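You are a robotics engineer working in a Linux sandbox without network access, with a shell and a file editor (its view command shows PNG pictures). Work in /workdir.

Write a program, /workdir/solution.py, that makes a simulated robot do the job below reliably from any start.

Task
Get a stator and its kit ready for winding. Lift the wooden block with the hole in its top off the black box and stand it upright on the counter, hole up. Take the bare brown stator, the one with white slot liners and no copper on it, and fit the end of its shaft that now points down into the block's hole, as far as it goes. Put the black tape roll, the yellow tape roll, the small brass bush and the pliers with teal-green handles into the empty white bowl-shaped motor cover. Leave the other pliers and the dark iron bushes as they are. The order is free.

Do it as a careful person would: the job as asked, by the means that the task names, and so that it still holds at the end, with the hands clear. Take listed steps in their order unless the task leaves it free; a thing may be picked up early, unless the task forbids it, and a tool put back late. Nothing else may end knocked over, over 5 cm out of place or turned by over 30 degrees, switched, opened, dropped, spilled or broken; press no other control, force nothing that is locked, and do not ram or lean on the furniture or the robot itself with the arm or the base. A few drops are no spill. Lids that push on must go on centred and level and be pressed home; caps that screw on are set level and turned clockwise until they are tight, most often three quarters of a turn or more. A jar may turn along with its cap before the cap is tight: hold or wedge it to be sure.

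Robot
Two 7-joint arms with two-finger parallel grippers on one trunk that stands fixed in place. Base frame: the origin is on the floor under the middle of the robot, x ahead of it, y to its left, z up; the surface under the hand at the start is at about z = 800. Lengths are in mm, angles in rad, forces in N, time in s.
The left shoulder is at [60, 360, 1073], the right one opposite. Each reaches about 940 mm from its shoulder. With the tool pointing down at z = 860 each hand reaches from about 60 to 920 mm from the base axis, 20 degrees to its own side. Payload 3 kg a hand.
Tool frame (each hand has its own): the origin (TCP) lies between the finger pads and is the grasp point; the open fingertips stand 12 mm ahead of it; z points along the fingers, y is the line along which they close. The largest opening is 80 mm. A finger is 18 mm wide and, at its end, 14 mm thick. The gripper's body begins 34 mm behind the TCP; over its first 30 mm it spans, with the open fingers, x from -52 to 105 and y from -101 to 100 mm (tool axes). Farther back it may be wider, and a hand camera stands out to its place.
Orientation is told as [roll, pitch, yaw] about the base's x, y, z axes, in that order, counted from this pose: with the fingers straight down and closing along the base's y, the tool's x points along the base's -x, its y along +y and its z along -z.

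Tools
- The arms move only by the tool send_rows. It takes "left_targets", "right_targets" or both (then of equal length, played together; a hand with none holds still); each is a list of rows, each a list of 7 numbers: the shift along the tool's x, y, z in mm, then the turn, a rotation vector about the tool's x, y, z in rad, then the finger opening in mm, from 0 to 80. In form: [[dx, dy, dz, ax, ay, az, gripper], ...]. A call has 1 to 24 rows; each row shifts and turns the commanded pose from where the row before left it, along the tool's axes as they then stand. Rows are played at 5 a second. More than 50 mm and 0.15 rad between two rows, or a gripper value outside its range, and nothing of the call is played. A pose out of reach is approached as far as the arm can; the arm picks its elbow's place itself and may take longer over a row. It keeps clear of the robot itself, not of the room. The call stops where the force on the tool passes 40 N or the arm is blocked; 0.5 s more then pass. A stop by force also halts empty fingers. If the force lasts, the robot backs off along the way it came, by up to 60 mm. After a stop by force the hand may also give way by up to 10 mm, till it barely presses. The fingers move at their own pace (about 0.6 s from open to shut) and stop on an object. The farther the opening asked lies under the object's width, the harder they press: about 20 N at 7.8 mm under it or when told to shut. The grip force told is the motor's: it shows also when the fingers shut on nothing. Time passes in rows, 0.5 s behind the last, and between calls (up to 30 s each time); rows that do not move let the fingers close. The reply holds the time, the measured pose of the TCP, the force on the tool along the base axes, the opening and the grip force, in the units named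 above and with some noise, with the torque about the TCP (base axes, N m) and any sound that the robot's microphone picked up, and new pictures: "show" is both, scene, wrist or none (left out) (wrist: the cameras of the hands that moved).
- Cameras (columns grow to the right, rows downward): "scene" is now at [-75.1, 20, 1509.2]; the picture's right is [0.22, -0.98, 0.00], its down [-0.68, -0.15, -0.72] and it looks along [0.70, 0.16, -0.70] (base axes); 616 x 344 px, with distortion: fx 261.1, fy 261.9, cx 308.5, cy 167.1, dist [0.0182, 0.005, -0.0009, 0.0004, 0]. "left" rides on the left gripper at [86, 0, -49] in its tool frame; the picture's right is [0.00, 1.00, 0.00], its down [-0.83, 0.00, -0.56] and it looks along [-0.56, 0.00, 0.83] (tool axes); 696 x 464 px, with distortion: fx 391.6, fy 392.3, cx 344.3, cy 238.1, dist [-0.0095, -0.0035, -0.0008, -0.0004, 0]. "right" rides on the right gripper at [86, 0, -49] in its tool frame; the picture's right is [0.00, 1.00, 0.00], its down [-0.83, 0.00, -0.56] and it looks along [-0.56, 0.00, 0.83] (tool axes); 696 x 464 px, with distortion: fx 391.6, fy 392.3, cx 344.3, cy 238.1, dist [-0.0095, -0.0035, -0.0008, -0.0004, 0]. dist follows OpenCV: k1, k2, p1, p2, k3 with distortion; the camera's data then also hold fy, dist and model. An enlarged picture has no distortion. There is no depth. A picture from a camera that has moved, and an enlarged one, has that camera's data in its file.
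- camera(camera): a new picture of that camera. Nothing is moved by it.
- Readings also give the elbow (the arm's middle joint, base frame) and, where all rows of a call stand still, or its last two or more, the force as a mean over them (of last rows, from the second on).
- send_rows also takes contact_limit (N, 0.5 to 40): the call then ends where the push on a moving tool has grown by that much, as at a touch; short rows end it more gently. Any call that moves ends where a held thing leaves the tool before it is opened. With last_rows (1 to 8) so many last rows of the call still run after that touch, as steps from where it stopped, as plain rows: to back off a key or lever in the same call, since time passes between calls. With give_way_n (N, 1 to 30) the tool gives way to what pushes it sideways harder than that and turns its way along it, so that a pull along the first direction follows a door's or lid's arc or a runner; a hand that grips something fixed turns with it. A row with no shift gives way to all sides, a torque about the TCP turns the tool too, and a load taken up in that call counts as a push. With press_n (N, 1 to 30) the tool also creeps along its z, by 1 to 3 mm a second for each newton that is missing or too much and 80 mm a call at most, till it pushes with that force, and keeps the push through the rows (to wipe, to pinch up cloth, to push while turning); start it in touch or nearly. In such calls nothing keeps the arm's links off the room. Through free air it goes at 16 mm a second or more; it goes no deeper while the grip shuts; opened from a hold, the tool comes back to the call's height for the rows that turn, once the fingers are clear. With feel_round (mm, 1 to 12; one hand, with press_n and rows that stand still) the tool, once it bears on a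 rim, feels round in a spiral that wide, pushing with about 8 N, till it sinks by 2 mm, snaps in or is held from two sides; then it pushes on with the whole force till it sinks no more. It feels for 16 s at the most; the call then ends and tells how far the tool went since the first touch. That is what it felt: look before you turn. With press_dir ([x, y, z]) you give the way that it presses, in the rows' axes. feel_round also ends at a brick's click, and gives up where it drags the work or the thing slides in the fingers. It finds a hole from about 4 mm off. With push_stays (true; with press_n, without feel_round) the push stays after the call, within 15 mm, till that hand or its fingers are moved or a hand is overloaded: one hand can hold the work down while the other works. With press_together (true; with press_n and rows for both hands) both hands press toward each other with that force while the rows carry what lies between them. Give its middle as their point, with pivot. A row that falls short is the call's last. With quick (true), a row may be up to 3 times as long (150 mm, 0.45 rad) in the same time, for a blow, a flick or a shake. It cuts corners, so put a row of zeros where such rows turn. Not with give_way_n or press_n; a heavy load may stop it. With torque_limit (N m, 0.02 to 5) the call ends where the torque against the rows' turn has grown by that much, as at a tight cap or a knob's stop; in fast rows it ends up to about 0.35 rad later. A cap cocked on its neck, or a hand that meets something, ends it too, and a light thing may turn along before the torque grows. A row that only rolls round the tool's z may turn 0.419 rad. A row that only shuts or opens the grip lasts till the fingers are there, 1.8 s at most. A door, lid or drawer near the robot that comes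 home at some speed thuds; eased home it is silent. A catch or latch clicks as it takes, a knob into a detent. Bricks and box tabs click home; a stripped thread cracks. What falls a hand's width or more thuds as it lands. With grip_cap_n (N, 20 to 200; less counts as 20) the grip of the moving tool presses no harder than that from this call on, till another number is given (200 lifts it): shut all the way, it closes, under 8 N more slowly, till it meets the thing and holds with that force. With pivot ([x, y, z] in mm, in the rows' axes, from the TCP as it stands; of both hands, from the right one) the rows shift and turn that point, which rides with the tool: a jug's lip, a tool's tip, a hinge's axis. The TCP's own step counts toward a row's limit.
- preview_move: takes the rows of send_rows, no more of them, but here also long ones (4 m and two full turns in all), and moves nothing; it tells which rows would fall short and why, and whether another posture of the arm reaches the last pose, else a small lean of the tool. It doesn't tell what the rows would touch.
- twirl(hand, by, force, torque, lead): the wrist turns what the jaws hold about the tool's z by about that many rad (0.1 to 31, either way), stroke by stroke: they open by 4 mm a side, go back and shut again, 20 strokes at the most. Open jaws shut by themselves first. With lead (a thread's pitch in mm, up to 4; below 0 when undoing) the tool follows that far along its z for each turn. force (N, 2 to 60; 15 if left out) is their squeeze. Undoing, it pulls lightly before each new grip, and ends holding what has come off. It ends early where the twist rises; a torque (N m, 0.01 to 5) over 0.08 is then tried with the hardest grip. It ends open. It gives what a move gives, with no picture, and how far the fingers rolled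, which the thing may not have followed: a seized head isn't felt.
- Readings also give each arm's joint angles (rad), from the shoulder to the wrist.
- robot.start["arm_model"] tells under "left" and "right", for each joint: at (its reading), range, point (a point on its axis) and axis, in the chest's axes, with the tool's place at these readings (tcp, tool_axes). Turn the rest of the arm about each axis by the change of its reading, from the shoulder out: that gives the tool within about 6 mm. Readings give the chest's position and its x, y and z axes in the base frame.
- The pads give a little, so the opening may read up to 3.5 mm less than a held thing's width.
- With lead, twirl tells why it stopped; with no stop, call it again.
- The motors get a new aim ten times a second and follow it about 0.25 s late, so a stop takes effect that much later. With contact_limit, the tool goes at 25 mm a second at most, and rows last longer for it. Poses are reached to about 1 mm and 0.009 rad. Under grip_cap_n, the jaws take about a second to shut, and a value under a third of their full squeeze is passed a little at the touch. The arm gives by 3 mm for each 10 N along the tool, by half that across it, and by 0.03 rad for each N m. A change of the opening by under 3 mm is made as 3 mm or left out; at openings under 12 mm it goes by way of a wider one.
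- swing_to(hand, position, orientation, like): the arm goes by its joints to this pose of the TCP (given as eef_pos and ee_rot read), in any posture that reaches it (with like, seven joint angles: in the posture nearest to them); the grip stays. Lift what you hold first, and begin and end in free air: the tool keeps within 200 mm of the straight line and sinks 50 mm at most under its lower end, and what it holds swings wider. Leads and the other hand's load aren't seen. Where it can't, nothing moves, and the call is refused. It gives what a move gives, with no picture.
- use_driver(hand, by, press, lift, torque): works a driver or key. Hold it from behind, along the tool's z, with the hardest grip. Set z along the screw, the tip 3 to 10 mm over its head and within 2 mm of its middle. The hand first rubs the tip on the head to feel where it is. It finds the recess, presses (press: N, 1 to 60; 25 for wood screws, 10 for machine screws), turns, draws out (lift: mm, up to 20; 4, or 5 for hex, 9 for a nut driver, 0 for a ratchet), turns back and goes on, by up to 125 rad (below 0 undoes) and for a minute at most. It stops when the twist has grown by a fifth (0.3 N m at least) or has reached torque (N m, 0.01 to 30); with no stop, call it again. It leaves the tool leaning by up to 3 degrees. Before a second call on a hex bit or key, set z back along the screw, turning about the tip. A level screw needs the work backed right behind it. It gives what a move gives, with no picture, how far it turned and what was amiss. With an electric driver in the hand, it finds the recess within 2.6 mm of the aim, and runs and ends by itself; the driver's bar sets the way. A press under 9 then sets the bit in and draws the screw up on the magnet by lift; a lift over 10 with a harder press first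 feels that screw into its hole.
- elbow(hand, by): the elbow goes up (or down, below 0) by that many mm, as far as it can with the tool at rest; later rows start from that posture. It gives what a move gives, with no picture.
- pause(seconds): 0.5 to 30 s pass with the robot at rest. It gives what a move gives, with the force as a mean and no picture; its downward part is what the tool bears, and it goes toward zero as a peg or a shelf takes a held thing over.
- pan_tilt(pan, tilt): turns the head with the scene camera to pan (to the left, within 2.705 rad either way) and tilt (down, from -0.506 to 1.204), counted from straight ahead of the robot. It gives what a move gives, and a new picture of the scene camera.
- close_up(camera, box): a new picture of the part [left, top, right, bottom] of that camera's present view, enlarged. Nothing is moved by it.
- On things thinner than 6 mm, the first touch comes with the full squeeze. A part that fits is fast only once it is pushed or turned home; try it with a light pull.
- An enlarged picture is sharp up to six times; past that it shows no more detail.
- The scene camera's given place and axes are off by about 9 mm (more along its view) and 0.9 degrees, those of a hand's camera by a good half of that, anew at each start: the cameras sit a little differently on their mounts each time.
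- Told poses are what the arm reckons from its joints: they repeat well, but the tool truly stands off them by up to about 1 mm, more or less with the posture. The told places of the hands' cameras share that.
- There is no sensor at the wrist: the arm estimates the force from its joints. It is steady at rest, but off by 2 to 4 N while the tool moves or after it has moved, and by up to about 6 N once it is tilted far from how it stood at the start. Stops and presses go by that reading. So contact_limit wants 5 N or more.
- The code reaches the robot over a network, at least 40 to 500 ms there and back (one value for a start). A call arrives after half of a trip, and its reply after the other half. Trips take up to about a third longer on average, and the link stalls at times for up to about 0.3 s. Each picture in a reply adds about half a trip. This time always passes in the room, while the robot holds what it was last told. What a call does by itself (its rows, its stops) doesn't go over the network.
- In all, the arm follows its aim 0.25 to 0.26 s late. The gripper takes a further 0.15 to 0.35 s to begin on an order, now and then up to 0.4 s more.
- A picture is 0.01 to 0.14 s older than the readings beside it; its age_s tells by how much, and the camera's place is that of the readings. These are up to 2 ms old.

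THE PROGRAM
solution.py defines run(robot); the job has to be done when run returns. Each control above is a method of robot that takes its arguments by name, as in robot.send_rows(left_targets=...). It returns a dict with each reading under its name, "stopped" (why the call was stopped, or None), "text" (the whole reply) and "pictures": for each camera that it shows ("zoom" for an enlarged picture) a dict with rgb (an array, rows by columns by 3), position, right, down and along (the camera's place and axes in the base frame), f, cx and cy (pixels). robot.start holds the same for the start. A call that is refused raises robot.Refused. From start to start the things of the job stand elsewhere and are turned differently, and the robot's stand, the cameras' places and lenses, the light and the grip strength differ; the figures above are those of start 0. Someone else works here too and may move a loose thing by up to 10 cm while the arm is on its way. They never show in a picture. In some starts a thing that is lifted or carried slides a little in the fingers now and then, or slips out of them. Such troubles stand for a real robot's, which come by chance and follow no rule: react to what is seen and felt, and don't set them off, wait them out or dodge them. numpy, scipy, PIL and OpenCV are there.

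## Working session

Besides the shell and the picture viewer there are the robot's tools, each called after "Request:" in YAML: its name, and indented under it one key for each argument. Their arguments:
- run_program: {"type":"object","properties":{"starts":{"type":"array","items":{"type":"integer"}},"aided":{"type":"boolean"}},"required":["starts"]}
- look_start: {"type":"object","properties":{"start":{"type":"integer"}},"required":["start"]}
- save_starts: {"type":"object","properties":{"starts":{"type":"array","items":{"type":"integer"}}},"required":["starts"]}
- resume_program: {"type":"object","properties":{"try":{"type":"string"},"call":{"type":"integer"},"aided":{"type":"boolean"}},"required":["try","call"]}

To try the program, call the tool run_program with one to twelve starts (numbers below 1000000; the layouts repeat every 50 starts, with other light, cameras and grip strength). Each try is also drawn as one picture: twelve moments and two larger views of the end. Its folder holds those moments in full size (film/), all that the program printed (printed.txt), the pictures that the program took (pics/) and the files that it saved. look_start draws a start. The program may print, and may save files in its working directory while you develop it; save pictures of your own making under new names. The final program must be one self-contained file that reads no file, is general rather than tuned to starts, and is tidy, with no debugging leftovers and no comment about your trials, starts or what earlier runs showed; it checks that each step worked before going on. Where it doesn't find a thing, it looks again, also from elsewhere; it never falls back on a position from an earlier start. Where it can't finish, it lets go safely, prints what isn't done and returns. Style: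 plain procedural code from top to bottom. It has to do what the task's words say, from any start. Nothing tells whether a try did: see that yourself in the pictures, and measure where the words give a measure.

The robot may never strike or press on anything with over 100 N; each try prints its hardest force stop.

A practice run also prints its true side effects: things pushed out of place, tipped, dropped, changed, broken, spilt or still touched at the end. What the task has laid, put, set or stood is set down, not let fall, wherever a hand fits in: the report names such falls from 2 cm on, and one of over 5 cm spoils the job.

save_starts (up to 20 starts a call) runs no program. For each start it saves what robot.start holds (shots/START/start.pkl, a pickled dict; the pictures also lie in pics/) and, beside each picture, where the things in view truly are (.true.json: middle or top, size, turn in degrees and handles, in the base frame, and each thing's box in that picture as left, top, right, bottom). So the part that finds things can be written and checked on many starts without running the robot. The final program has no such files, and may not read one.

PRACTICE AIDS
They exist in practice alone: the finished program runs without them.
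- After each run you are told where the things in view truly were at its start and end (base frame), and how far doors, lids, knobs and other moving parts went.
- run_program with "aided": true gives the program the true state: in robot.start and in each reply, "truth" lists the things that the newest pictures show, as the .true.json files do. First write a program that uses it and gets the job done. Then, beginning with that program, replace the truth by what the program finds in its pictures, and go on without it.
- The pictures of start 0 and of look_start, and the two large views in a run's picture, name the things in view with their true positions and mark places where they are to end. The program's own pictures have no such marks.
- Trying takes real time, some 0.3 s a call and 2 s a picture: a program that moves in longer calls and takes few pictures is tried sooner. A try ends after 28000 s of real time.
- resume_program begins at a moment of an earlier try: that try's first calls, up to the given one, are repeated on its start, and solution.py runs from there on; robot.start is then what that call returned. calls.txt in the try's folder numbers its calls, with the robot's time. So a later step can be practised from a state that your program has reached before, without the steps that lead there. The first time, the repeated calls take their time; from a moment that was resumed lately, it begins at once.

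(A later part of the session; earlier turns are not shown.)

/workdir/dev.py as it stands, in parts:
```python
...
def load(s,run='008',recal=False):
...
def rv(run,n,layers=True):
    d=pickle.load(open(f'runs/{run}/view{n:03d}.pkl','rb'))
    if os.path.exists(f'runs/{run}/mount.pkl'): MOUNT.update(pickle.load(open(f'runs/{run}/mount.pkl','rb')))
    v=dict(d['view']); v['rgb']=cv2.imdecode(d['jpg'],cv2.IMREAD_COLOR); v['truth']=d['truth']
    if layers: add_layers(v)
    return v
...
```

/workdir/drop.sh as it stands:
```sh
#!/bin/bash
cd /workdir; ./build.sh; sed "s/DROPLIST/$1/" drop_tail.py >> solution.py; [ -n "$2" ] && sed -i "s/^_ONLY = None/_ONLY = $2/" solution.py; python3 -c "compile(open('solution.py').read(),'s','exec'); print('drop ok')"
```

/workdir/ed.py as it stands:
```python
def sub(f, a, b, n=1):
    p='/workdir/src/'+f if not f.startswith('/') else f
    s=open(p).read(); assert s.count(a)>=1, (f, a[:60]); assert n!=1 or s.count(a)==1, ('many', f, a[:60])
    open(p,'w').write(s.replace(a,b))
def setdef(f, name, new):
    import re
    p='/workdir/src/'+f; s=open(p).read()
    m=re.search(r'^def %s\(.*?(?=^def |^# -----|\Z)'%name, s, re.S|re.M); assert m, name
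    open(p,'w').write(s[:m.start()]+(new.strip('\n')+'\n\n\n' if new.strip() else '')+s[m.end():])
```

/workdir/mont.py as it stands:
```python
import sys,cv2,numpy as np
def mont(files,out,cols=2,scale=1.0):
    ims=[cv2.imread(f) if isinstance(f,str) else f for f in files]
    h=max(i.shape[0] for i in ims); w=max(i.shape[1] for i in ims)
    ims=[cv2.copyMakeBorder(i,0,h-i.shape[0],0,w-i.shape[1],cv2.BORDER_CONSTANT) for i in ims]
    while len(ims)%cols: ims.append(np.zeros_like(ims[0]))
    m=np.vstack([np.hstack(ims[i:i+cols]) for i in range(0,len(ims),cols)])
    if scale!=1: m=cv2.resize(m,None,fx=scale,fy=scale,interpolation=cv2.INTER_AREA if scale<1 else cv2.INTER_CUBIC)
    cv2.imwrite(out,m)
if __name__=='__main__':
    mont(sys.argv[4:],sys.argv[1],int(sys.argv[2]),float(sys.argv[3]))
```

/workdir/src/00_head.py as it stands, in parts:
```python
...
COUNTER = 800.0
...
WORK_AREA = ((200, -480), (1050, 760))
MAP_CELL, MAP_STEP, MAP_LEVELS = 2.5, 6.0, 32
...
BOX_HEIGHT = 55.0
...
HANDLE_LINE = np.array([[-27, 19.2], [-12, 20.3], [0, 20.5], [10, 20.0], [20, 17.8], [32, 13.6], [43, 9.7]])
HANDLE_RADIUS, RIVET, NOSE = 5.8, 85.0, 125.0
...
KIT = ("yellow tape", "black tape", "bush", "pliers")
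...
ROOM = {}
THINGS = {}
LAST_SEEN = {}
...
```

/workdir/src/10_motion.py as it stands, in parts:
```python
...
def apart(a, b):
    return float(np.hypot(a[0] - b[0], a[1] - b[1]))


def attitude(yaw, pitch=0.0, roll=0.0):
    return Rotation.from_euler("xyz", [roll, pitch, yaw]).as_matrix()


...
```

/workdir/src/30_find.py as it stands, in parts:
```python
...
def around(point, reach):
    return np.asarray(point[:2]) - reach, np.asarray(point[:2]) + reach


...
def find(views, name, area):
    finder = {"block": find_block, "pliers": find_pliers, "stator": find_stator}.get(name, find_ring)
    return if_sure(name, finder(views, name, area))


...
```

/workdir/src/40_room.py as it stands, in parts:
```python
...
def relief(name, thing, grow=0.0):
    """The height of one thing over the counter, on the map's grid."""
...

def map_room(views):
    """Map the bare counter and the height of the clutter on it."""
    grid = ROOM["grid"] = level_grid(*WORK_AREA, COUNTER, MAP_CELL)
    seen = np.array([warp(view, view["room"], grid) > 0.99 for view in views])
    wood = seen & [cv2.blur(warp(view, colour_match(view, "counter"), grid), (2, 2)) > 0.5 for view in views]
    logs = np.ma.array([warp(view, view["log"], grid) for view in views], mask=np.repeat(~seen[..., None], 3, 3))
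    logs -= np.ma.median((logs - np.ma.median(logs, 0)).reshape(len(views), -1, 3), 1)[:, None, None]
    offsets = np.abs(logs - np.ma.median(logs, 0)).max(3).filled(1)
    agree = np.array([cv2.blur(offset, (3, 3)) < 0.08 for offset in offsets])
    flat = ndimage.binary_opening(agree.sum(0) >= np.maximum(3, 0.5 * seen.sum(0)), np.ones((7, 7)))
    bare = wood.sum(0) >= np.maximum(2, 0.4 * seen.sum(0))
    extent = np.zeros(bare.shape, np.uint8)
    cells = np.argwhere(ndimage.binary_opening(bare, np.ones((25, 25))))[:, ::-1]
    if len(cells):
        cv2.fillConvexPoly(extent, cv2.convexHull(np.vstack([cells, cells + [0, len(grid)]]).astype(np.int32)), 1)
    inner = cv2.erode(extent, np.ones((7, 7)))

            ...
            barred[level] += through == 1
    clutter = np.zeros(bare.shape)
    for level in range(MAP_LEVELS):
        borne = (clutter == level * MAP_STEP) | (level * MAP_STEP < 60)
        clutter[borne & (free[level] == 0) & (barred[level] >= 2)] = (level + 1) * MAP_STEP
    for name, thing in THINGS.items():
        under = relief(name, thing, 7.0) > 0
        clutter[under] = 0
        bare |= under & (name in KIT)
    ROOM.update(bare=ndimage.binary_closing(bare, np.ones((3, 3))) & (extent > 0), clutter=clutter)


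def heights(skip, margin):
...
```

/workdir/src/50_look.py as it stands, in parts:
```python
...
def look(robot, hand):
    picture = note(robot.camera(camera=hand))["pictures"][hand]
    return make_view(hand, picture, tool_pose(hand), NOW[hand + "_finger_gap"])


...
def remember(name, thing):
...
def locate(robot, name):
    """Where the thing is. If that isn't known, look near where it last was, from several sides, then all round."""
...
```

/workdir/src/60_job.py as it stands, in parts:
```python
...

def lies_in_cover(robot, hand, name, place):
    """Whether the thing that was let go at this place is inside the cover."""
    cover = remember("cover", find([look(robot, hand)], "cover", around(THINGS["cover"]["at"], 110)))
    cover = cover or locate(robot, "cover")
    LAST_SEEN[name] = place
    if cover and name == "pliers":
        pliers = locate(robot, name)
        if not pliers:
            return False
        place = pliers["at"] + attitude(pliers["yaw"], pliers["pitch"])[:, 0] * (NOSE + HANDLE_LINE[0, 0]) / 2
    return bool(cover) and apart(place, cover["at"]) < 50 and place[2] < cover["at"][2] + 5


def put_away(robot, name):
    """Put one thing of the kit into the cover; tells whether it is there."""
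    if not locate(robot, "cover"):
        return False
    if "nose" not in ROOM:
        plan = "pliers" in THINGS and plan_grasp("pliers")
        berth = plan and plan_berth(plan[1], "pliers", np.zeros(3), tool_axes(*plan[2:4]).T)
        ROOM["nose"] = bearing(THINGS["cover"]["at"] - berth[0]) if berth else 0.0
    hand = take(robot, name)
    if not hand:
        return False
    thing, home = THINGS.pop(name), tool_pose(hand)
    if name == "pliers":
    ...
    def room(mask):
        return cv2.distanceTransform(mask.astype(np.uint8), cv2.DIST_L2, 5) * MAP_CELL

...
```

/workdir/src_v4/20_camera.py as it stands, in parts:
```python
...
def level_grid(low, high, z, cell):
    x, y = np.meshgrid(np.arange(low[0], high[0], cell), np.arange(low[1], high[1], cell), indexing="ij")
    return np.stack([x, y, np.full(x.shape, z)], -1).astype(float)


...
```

```bash
cd /workdir && for s in 0 2 38 30 8; do echo "== $s"; grep -E "DROP|find \[\[view.*,view.*block|plan_grasp \[block|plan_stand|FREE wood|SLID|stand_block" runs/020_start$s/log.txt | cut -c1-170 ; done
```

```text
== 0
52 find [[view1,view13],block] -> {score=0.54 at=[611.0,-228.5,955.0] axis=[0.00,0.00,1.00] yaw=1.57} TRUE [610.0, -230.0, 905.0] -90.0 0
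52 plan_grasp [block] -> [0.00,right,0.00,0.00,1] 
105 plan_stand [right,{score=0.54 at=[611.2,-230.2,955.0] axis=[0.00,0.00,1.00] yaw=1.58}] -> [[416.2,-225.2,890.9],rpy[0.00,-0.00,1.58]] 
108   SLID wooden stator stand [-0.11,-36.1,40.8] [-0.97,-41.0,58.1] -91.0 0 [577.0,-228.0,905.0]
110 DROP block 9 TRUE [577.0, -228.0, 905.0] -91.0 0
112   SLID wooden stator stand [-0.97,-41.0,58.1] [-0.90,-35.9,58.2] -90.0 0 [572.0,-228.0,905.0]
114   SLID wooden stator stand [-0.90,-35.9,58.2] [-0.23,-32.6,100.8] -89.0 0 [577.0,-228.0,905.0]
117   FREE wooden stator stand [577.0,-228.0,905.0] -89.0 0
119 stand_block [] -> False 
128 find [[view16,view18],block] -> {score=0.57 at=[577.2,-227.4,955.0] axis=[0.00,0.00,1.00] yaw=1.58} TRUE [577.0, -228.0, 905.0] -89.0 0
128 plan_grasp [block] -> [0.00,right,0.00,0.00,1] 
151 plan_stand [right,{score=0.57 at=[578.2,-228.9,955.0] axis=[0.00,0.00,1.00] yaw=1.59 unmoved=False}] -> [[413.9,-225.7,891.0],rpy[0.00,0.00,1.58]] 
161   FREE wooden stator stand [451.0,-224.0,850.0] -89.0 0
163 stand_block [] -> True 
== 2
43 find [[view1,view13],block] -> {score=0.58 at=[610.0,-231.0,955.0] axis=[0.00,0.00,1.00] yaw=1.57} TRUE [610.0, -230.0, 905.0] -90.0 0
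43 plan_grasp [block] -> [0.03,right,0.00,0.00,1] 
94 plan_stand [right,{score=0.58 at=[609.5,-230.8,955.0] axis=[0.00,0.00,1.00] yaw=1.57}] -> [[414.5,-227.1,891.2],rpy[-0.00,0.00,1.57]] 
99   SLID wooden stator stand [-0.57,-35.9,41.3] [0.20,-25.7,66.9] -90.0 0 [440.0,-226.0,850.0]
101 DROP block 18 TRUE [440.0, -226.0, 850.0] -90.0 0
104   FREE wooden stator stand [440.0,-226.0,850.0] -90.0 0
106 stand_block [] -> False 
114 find [[view16,view18],block] -> {score=0.62 at=[440.3,-226.4,900.0] axis=[0.00,0.00,1.00] yaw=1.57} TRUE [440.0, -226.0, 850.0] -90.0 0
114 plan_grasp [block] -> [0.00,left,3.14,0.00,-1] 
135 plan_stand [left,{score=0.62 at=[440.5,-225.4,900.0] axis=[0.00,0.00,1.00] yaw=1.57 unmoved=False}] -> [[403.5,-225.4,890.8],rpy[0.00,0.00,-1.57]] 
143   FREE wooden stator stand [439.0,-225.0,850.0] -90.0 0
144 stand_block [] -> True 
172   SLID bare stator [-1.28,-0.41,46.1] [-3.87,0.23,46.0] -150.0 2 [423.0,-79.0,1010.0]
== 38
55 find [[view1,view13],block] -> {score=0.60 at=[558.0,-229.0,955.0] axis=[0.00,0.00,1.00] yaw=1.57} TRUE [560.0, -230.0, 905.0] -90.0 0
55 plan_grasp [block] -> [0.00,right,0.00,0.00,1] 
108 plan_stand [right,{score=0.60 at=[559.0,-228.0,955.0] axis=[0.00,0.00,1.00] yaw=1.57}] -> [[380.1,-206.4,890.5],rpy[-0.00,0.00,0.00]] 
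114   SLID wooden stator stand [2.13,-36.0,40.6] [-46.0,-53.2,79.9] -156.0 23 [443.0,-255.0,883.0]
116 DROP block 19 TRUE [443.0, -255.0, 883.0] -156.0 23
120   FREE wooden stator stand [443.0,-255.0,883.0] -156.0 23
122 stand_block [] -> False 
132 find [[view16,view18],block] -> {score=0.61 at=[422.0,-254.3,929.4] axis=[-0.38,-0.01,0.92] yaw=0.38} TRUE [443.0, -255.0, 883.0] -156.0 23
132 plan_grasp [block] -> [0.00,left,3.14,0.00,1] 
162 plan_stand [left,{score=0.61 at=[422.5,-255.3,929.6] axis=[-0.38,-0.01,0.92] yaw=0.39 unmoved=False}] -> [[410.7,-198.9,890.9],rpy[0.01,0.00,-1.19]] 
174   FREE wooden stator stand [377.0,-212.0,850.0] -68.0 0
176 stand_block [] -> True 
== 30
44 find [[view1,view13],block] -> {score=0.60 at=[659.5,-231.0,955.0] axis=[0.00,0.00,1.00] yaw=1.57} TRUE [660.0, -230.0, 905.0] -90.0 0
44 plan_grasp [block] -> [0.00,right,0.00,0.00,1] 
94 plan_stand [right,{score=0.60 at=[659.2,-230.8,955.0] axis=[0.00,0.00,1.00] yaw=1.57}] -> [[476.4,-247.3,891.4],rpy[-0.00,0.00,1.56]] 
98   SLID wooden stator stand [-0.93,-35.9,41.4] [-7.2,43.5,125.9] -100.0 90 [455.0,-238.0,860.0]
100 DROP block 12 TRUE [455.0, -238.0, 860.0] -100.0 90
104   FREE wooden stator stand [455.0,-238.0,860.0] -100.0 90
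106 stand_block [] -> False 
113 find [[view16,view18],block] -> None TRUE [455.0, -238.0, 860.0] -100.0 90
159 find [[view19,view30],block] -> None TRUE [455.0, -238.0, 860.0] -100.0 90
159 stand_block [] -> False 
== 8
49 find [[view1,view13],block] -> {score=0.56 at=[810.0,-229.5,955.0] axis=[0.00,0.00,1.00] yaw=1.57} TRUE [810.0, -230.0, 905.0] -90.0 0
49 plan_grasp [block] -> [0.00,right,0.00,0.00,1] 
100 plan_stand [right,{score=0.56 at=[810.2,-230.2,955.0] axis=[0.00,0.00,1.00] yaw=1.58}] -> [[626.4,-253.1,891.2],rpy[0.00,0.00,1.58]] 
103   SLID wooden stator stand [-0.36,-35.9,41.2] [-18.0,-56.3,117.2] -91.0 0 [767.0,-221.0,905.0]
105 DROP block 8 TRUE [767.0, -221.0, 905.0] -91.0 0
109   FREE wooden stator stand [767.0,-221.0,905.0] -91.0 0
111 stand_block [] -> False 
119 find [[view16,view18],block] -> {score=0.55 at=[767.2,-221.1,955.0] axis=[0.00,0.00,1.00] yaw=1.55} TRUE [767.0, -221.0, 905.0] -91.0 0
119 plan_grasp [block] -> [0.00,right,0.00,0.00,1] 
138 plan_stand [right,{score=0.55 at=[767.5,-221.4,955.0] axis=[0.00,0.00,1.00] yaw=1.56 unmoved=False}] -> [[626.4,-252.7,891.3],rpy[0.00,0.00,1.56]] 
149   FREE wooden stator stand [664.0,-253.0,850.0] -91.0 0
150 stand_block [] -> True 
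```

```bash
cd /workdir && cat > t18.py <<'P'
exec(open('dev.py').read())
ims=[]
for run in sys.argv[1:]:
    R,T=pickle.load(open(f'runs/{run}/room.pkl','rb')); ROOM.update(R); ROOM['grid']=level_grid(*WORK_AREA,COUNTER,MAP_CELL); THINGS.clear(); THINGS.update(T)
    im=cv2.applyColorMap(np.clip(R['clutter']*1.6,0,255).astype(np.uint8),cv2.COLORMAP_JET); im[R['clutter']==0]=60; im[R['bare']&(R['clutter']==0)]=200
    for n,t in T.items(): im[relief(n,t)>0]=(255,255,255)
    ims.append(im)
cv2.imwrite('v/s.png',np.vstack([np.hstack(ims[i:i+3]) for i in range(0,len(ims),3)]))
P
python3 t18.py 020_start8 020_start30 016_start22 020_start0 020_start38 020_start2
```

```text
(no output)
```

View /workdir/v/s.png

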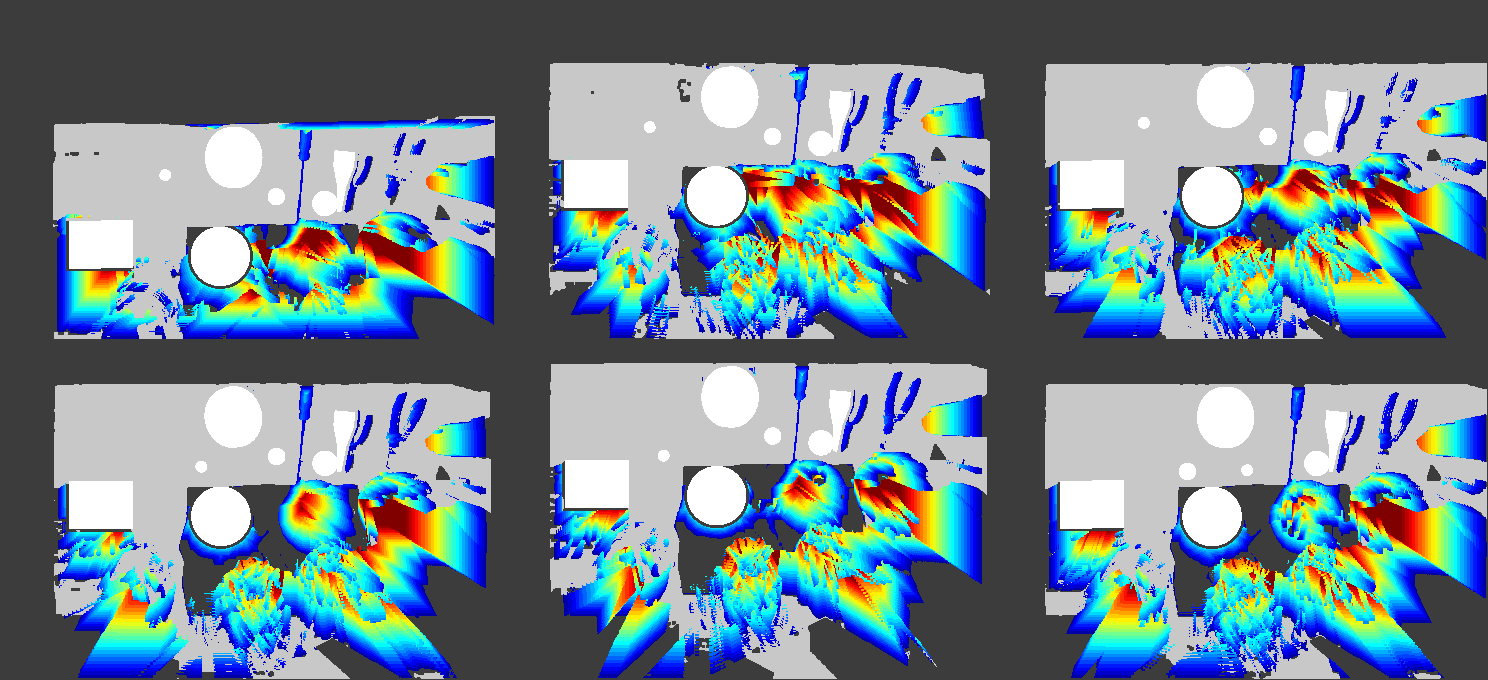

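```bash
cd /workdir && python3 - <<'P'
from ed import *
sub('40_room.py','''    logs -= np.ma.median((logs - np.ma.median(logs, 0)).reshape(len(views), -1, 3), 1)[:, None, None]
    offsets = np.abs(logs - np.ma.median(logs, 0)).max(3).filled(1)
''','''    offsets = colour_offsets(logs)
''')
sub('40_room.py','''def map_room(views):''','''def colour_offsets(logs):
    """How far each view's colours lie from the usual ones there, with the differences in exposure taken out."""
    usual = np.ma.median(logs, 0)
    tone = usual[..., 1].filled(0)
    for log in logs:
        bands = [(level, (abs(tone - level) < 0.15) & ~log.mask[..., 1]) for level in np.arange(4.0, 5.7, 0.2)]
        drifts = np.array([(level, *np.median((log - usual).data[band], 0)) for level, band in bands if band.any()])
        for channel in range(3) if len(drifts) else ():
            log[..., channel] -= np.interp(tone, drifts[:, 0], drifts[:, channel + 1])
    return np.abs(logs - np.ma.median(logs, 0)).max(3).filled(1)


def map_room(views):''')
sub('40_room.py','''        bare |= under & (name in KIT)
''','''        bare |= under & (name in KIT)
        if name == "box":
            clutter[(relief(name, thing, 25.0) > 0) & (clutter > BOX_HEIGHT)] = BOX_HEIGHT
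''')
P
cat > t18.py <<'P'
exec(open('dev.py').read())
ims=[]
for run in sys.argv[1:]:
    R,T=pickle.load(open(f'runs/{run}/room.pkl','rb')); THINGS.clear(); THINGS.update(T); t0=time.time(); map_room([rv(run,n) for n in range(1,14)]); R=ROOM; print(time.time()-t0)
    im=cv2.applyColorMap(np.clip(R['clutter']*1.6,0,255).astype(np.uint8),cv2.COLORMAP_JET); im[R['clutter']==0]=60; im[R['bare']&(R['clutter']==0)]=200
    for n,t in T.items(): im[relief(n,t)>0]=(255,255,255)
    ims.append(im)
cv2.imwrite('v/s.png',np.vstack([np.hstack(ims[i:i+3]) for i in range(0,len(ims),3)]))
P
python3 t18.py 020_start8 020_start30 016_start22 020_start0 020_start38 020_start2;  cp v/s.png v/s1.png; python3 sv.py 020_start30 4 0.5 3 4 5 7 9 10 11 12
```

```text
2.893502712249756
2.4833731651306152
2.4902074337005615
2.4473419189453125
2.084174156188965
2.348323345184326
```

View /workdir/v/s1.png

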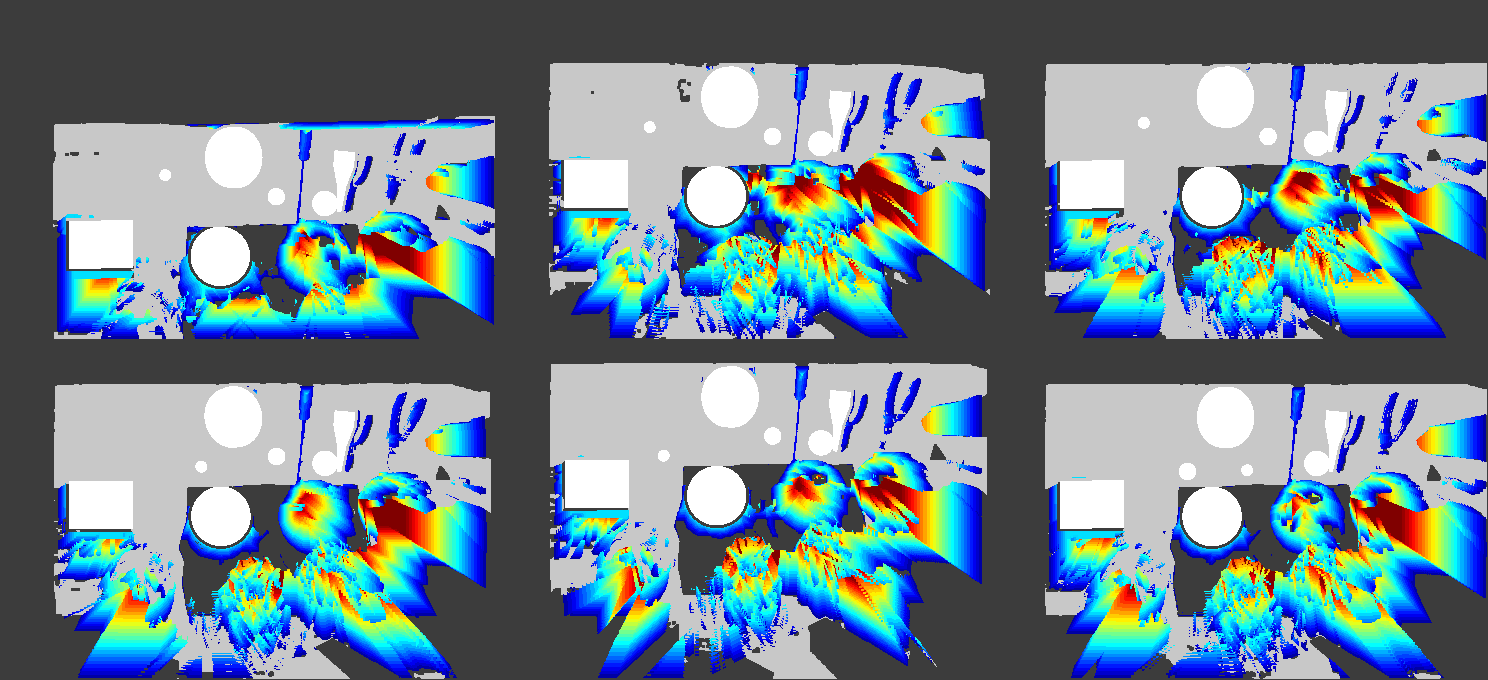

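```bash
cd /workdir && python3 - <<'P'
from ed import *
setdef('40_room.py','colour_offsets','')
sub('40_room.py','''    offsets = colour_offsets(logs)
''','''    logs -= np.ma.median((logs - np.ma.median(logs, 0)).reshape(len(views), -1, 3), 1)[:, None, None]
    offsets = np.abs(logs - np.ma.median(logs, 0)).max(3).filled(1)
''')
setdef('60_job.py','lies_in_cover','''def inside_cover(place):
    cover = THINGS["cover"]["at"]
    return apart(place, cover) < 50 and place[2] < cover[2] + 5


def pliers_in_cover(robot):
    pliers = locate(robot, "pliers")
    if not pliers:
        return False
    forward = attitude(pliers["yaw"], pliers["pitch"])[:, 0]
    return inside_cover(pliers["at"] + forward * (NOSE + HANDLE_LINE[0, 0]) / 2)


def lies_in_cover(robot, hand, name, place):
    """Whether the thing that was let go at this place is inside the cover."""
    remember("cover", find([look(robot, hand)], "cover", around(THINGS["cover"]["at"], 110)))
    LAST_SEEN[name] = place
    if not locate(robot, "cover"):
        return False
    return pliers_in_cover(robot) if name == "pliers" else inside_cover(place)
''')
sub('60_job.py','''    if not locate(robot, "cover"):
        return False
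    if "nose" not in ROOM:''','''    if not locate(robot, "cover") or not locate(robot, name):
        return False
    if name == "pliers" and pliers_in_cover(robot):
        return True
    if "nose" not in ROOM:''')
P
./drop.sh "['yellow tape','black tape','bush','pliers','block','stator']"
```

```text
build ok
drop ok
```

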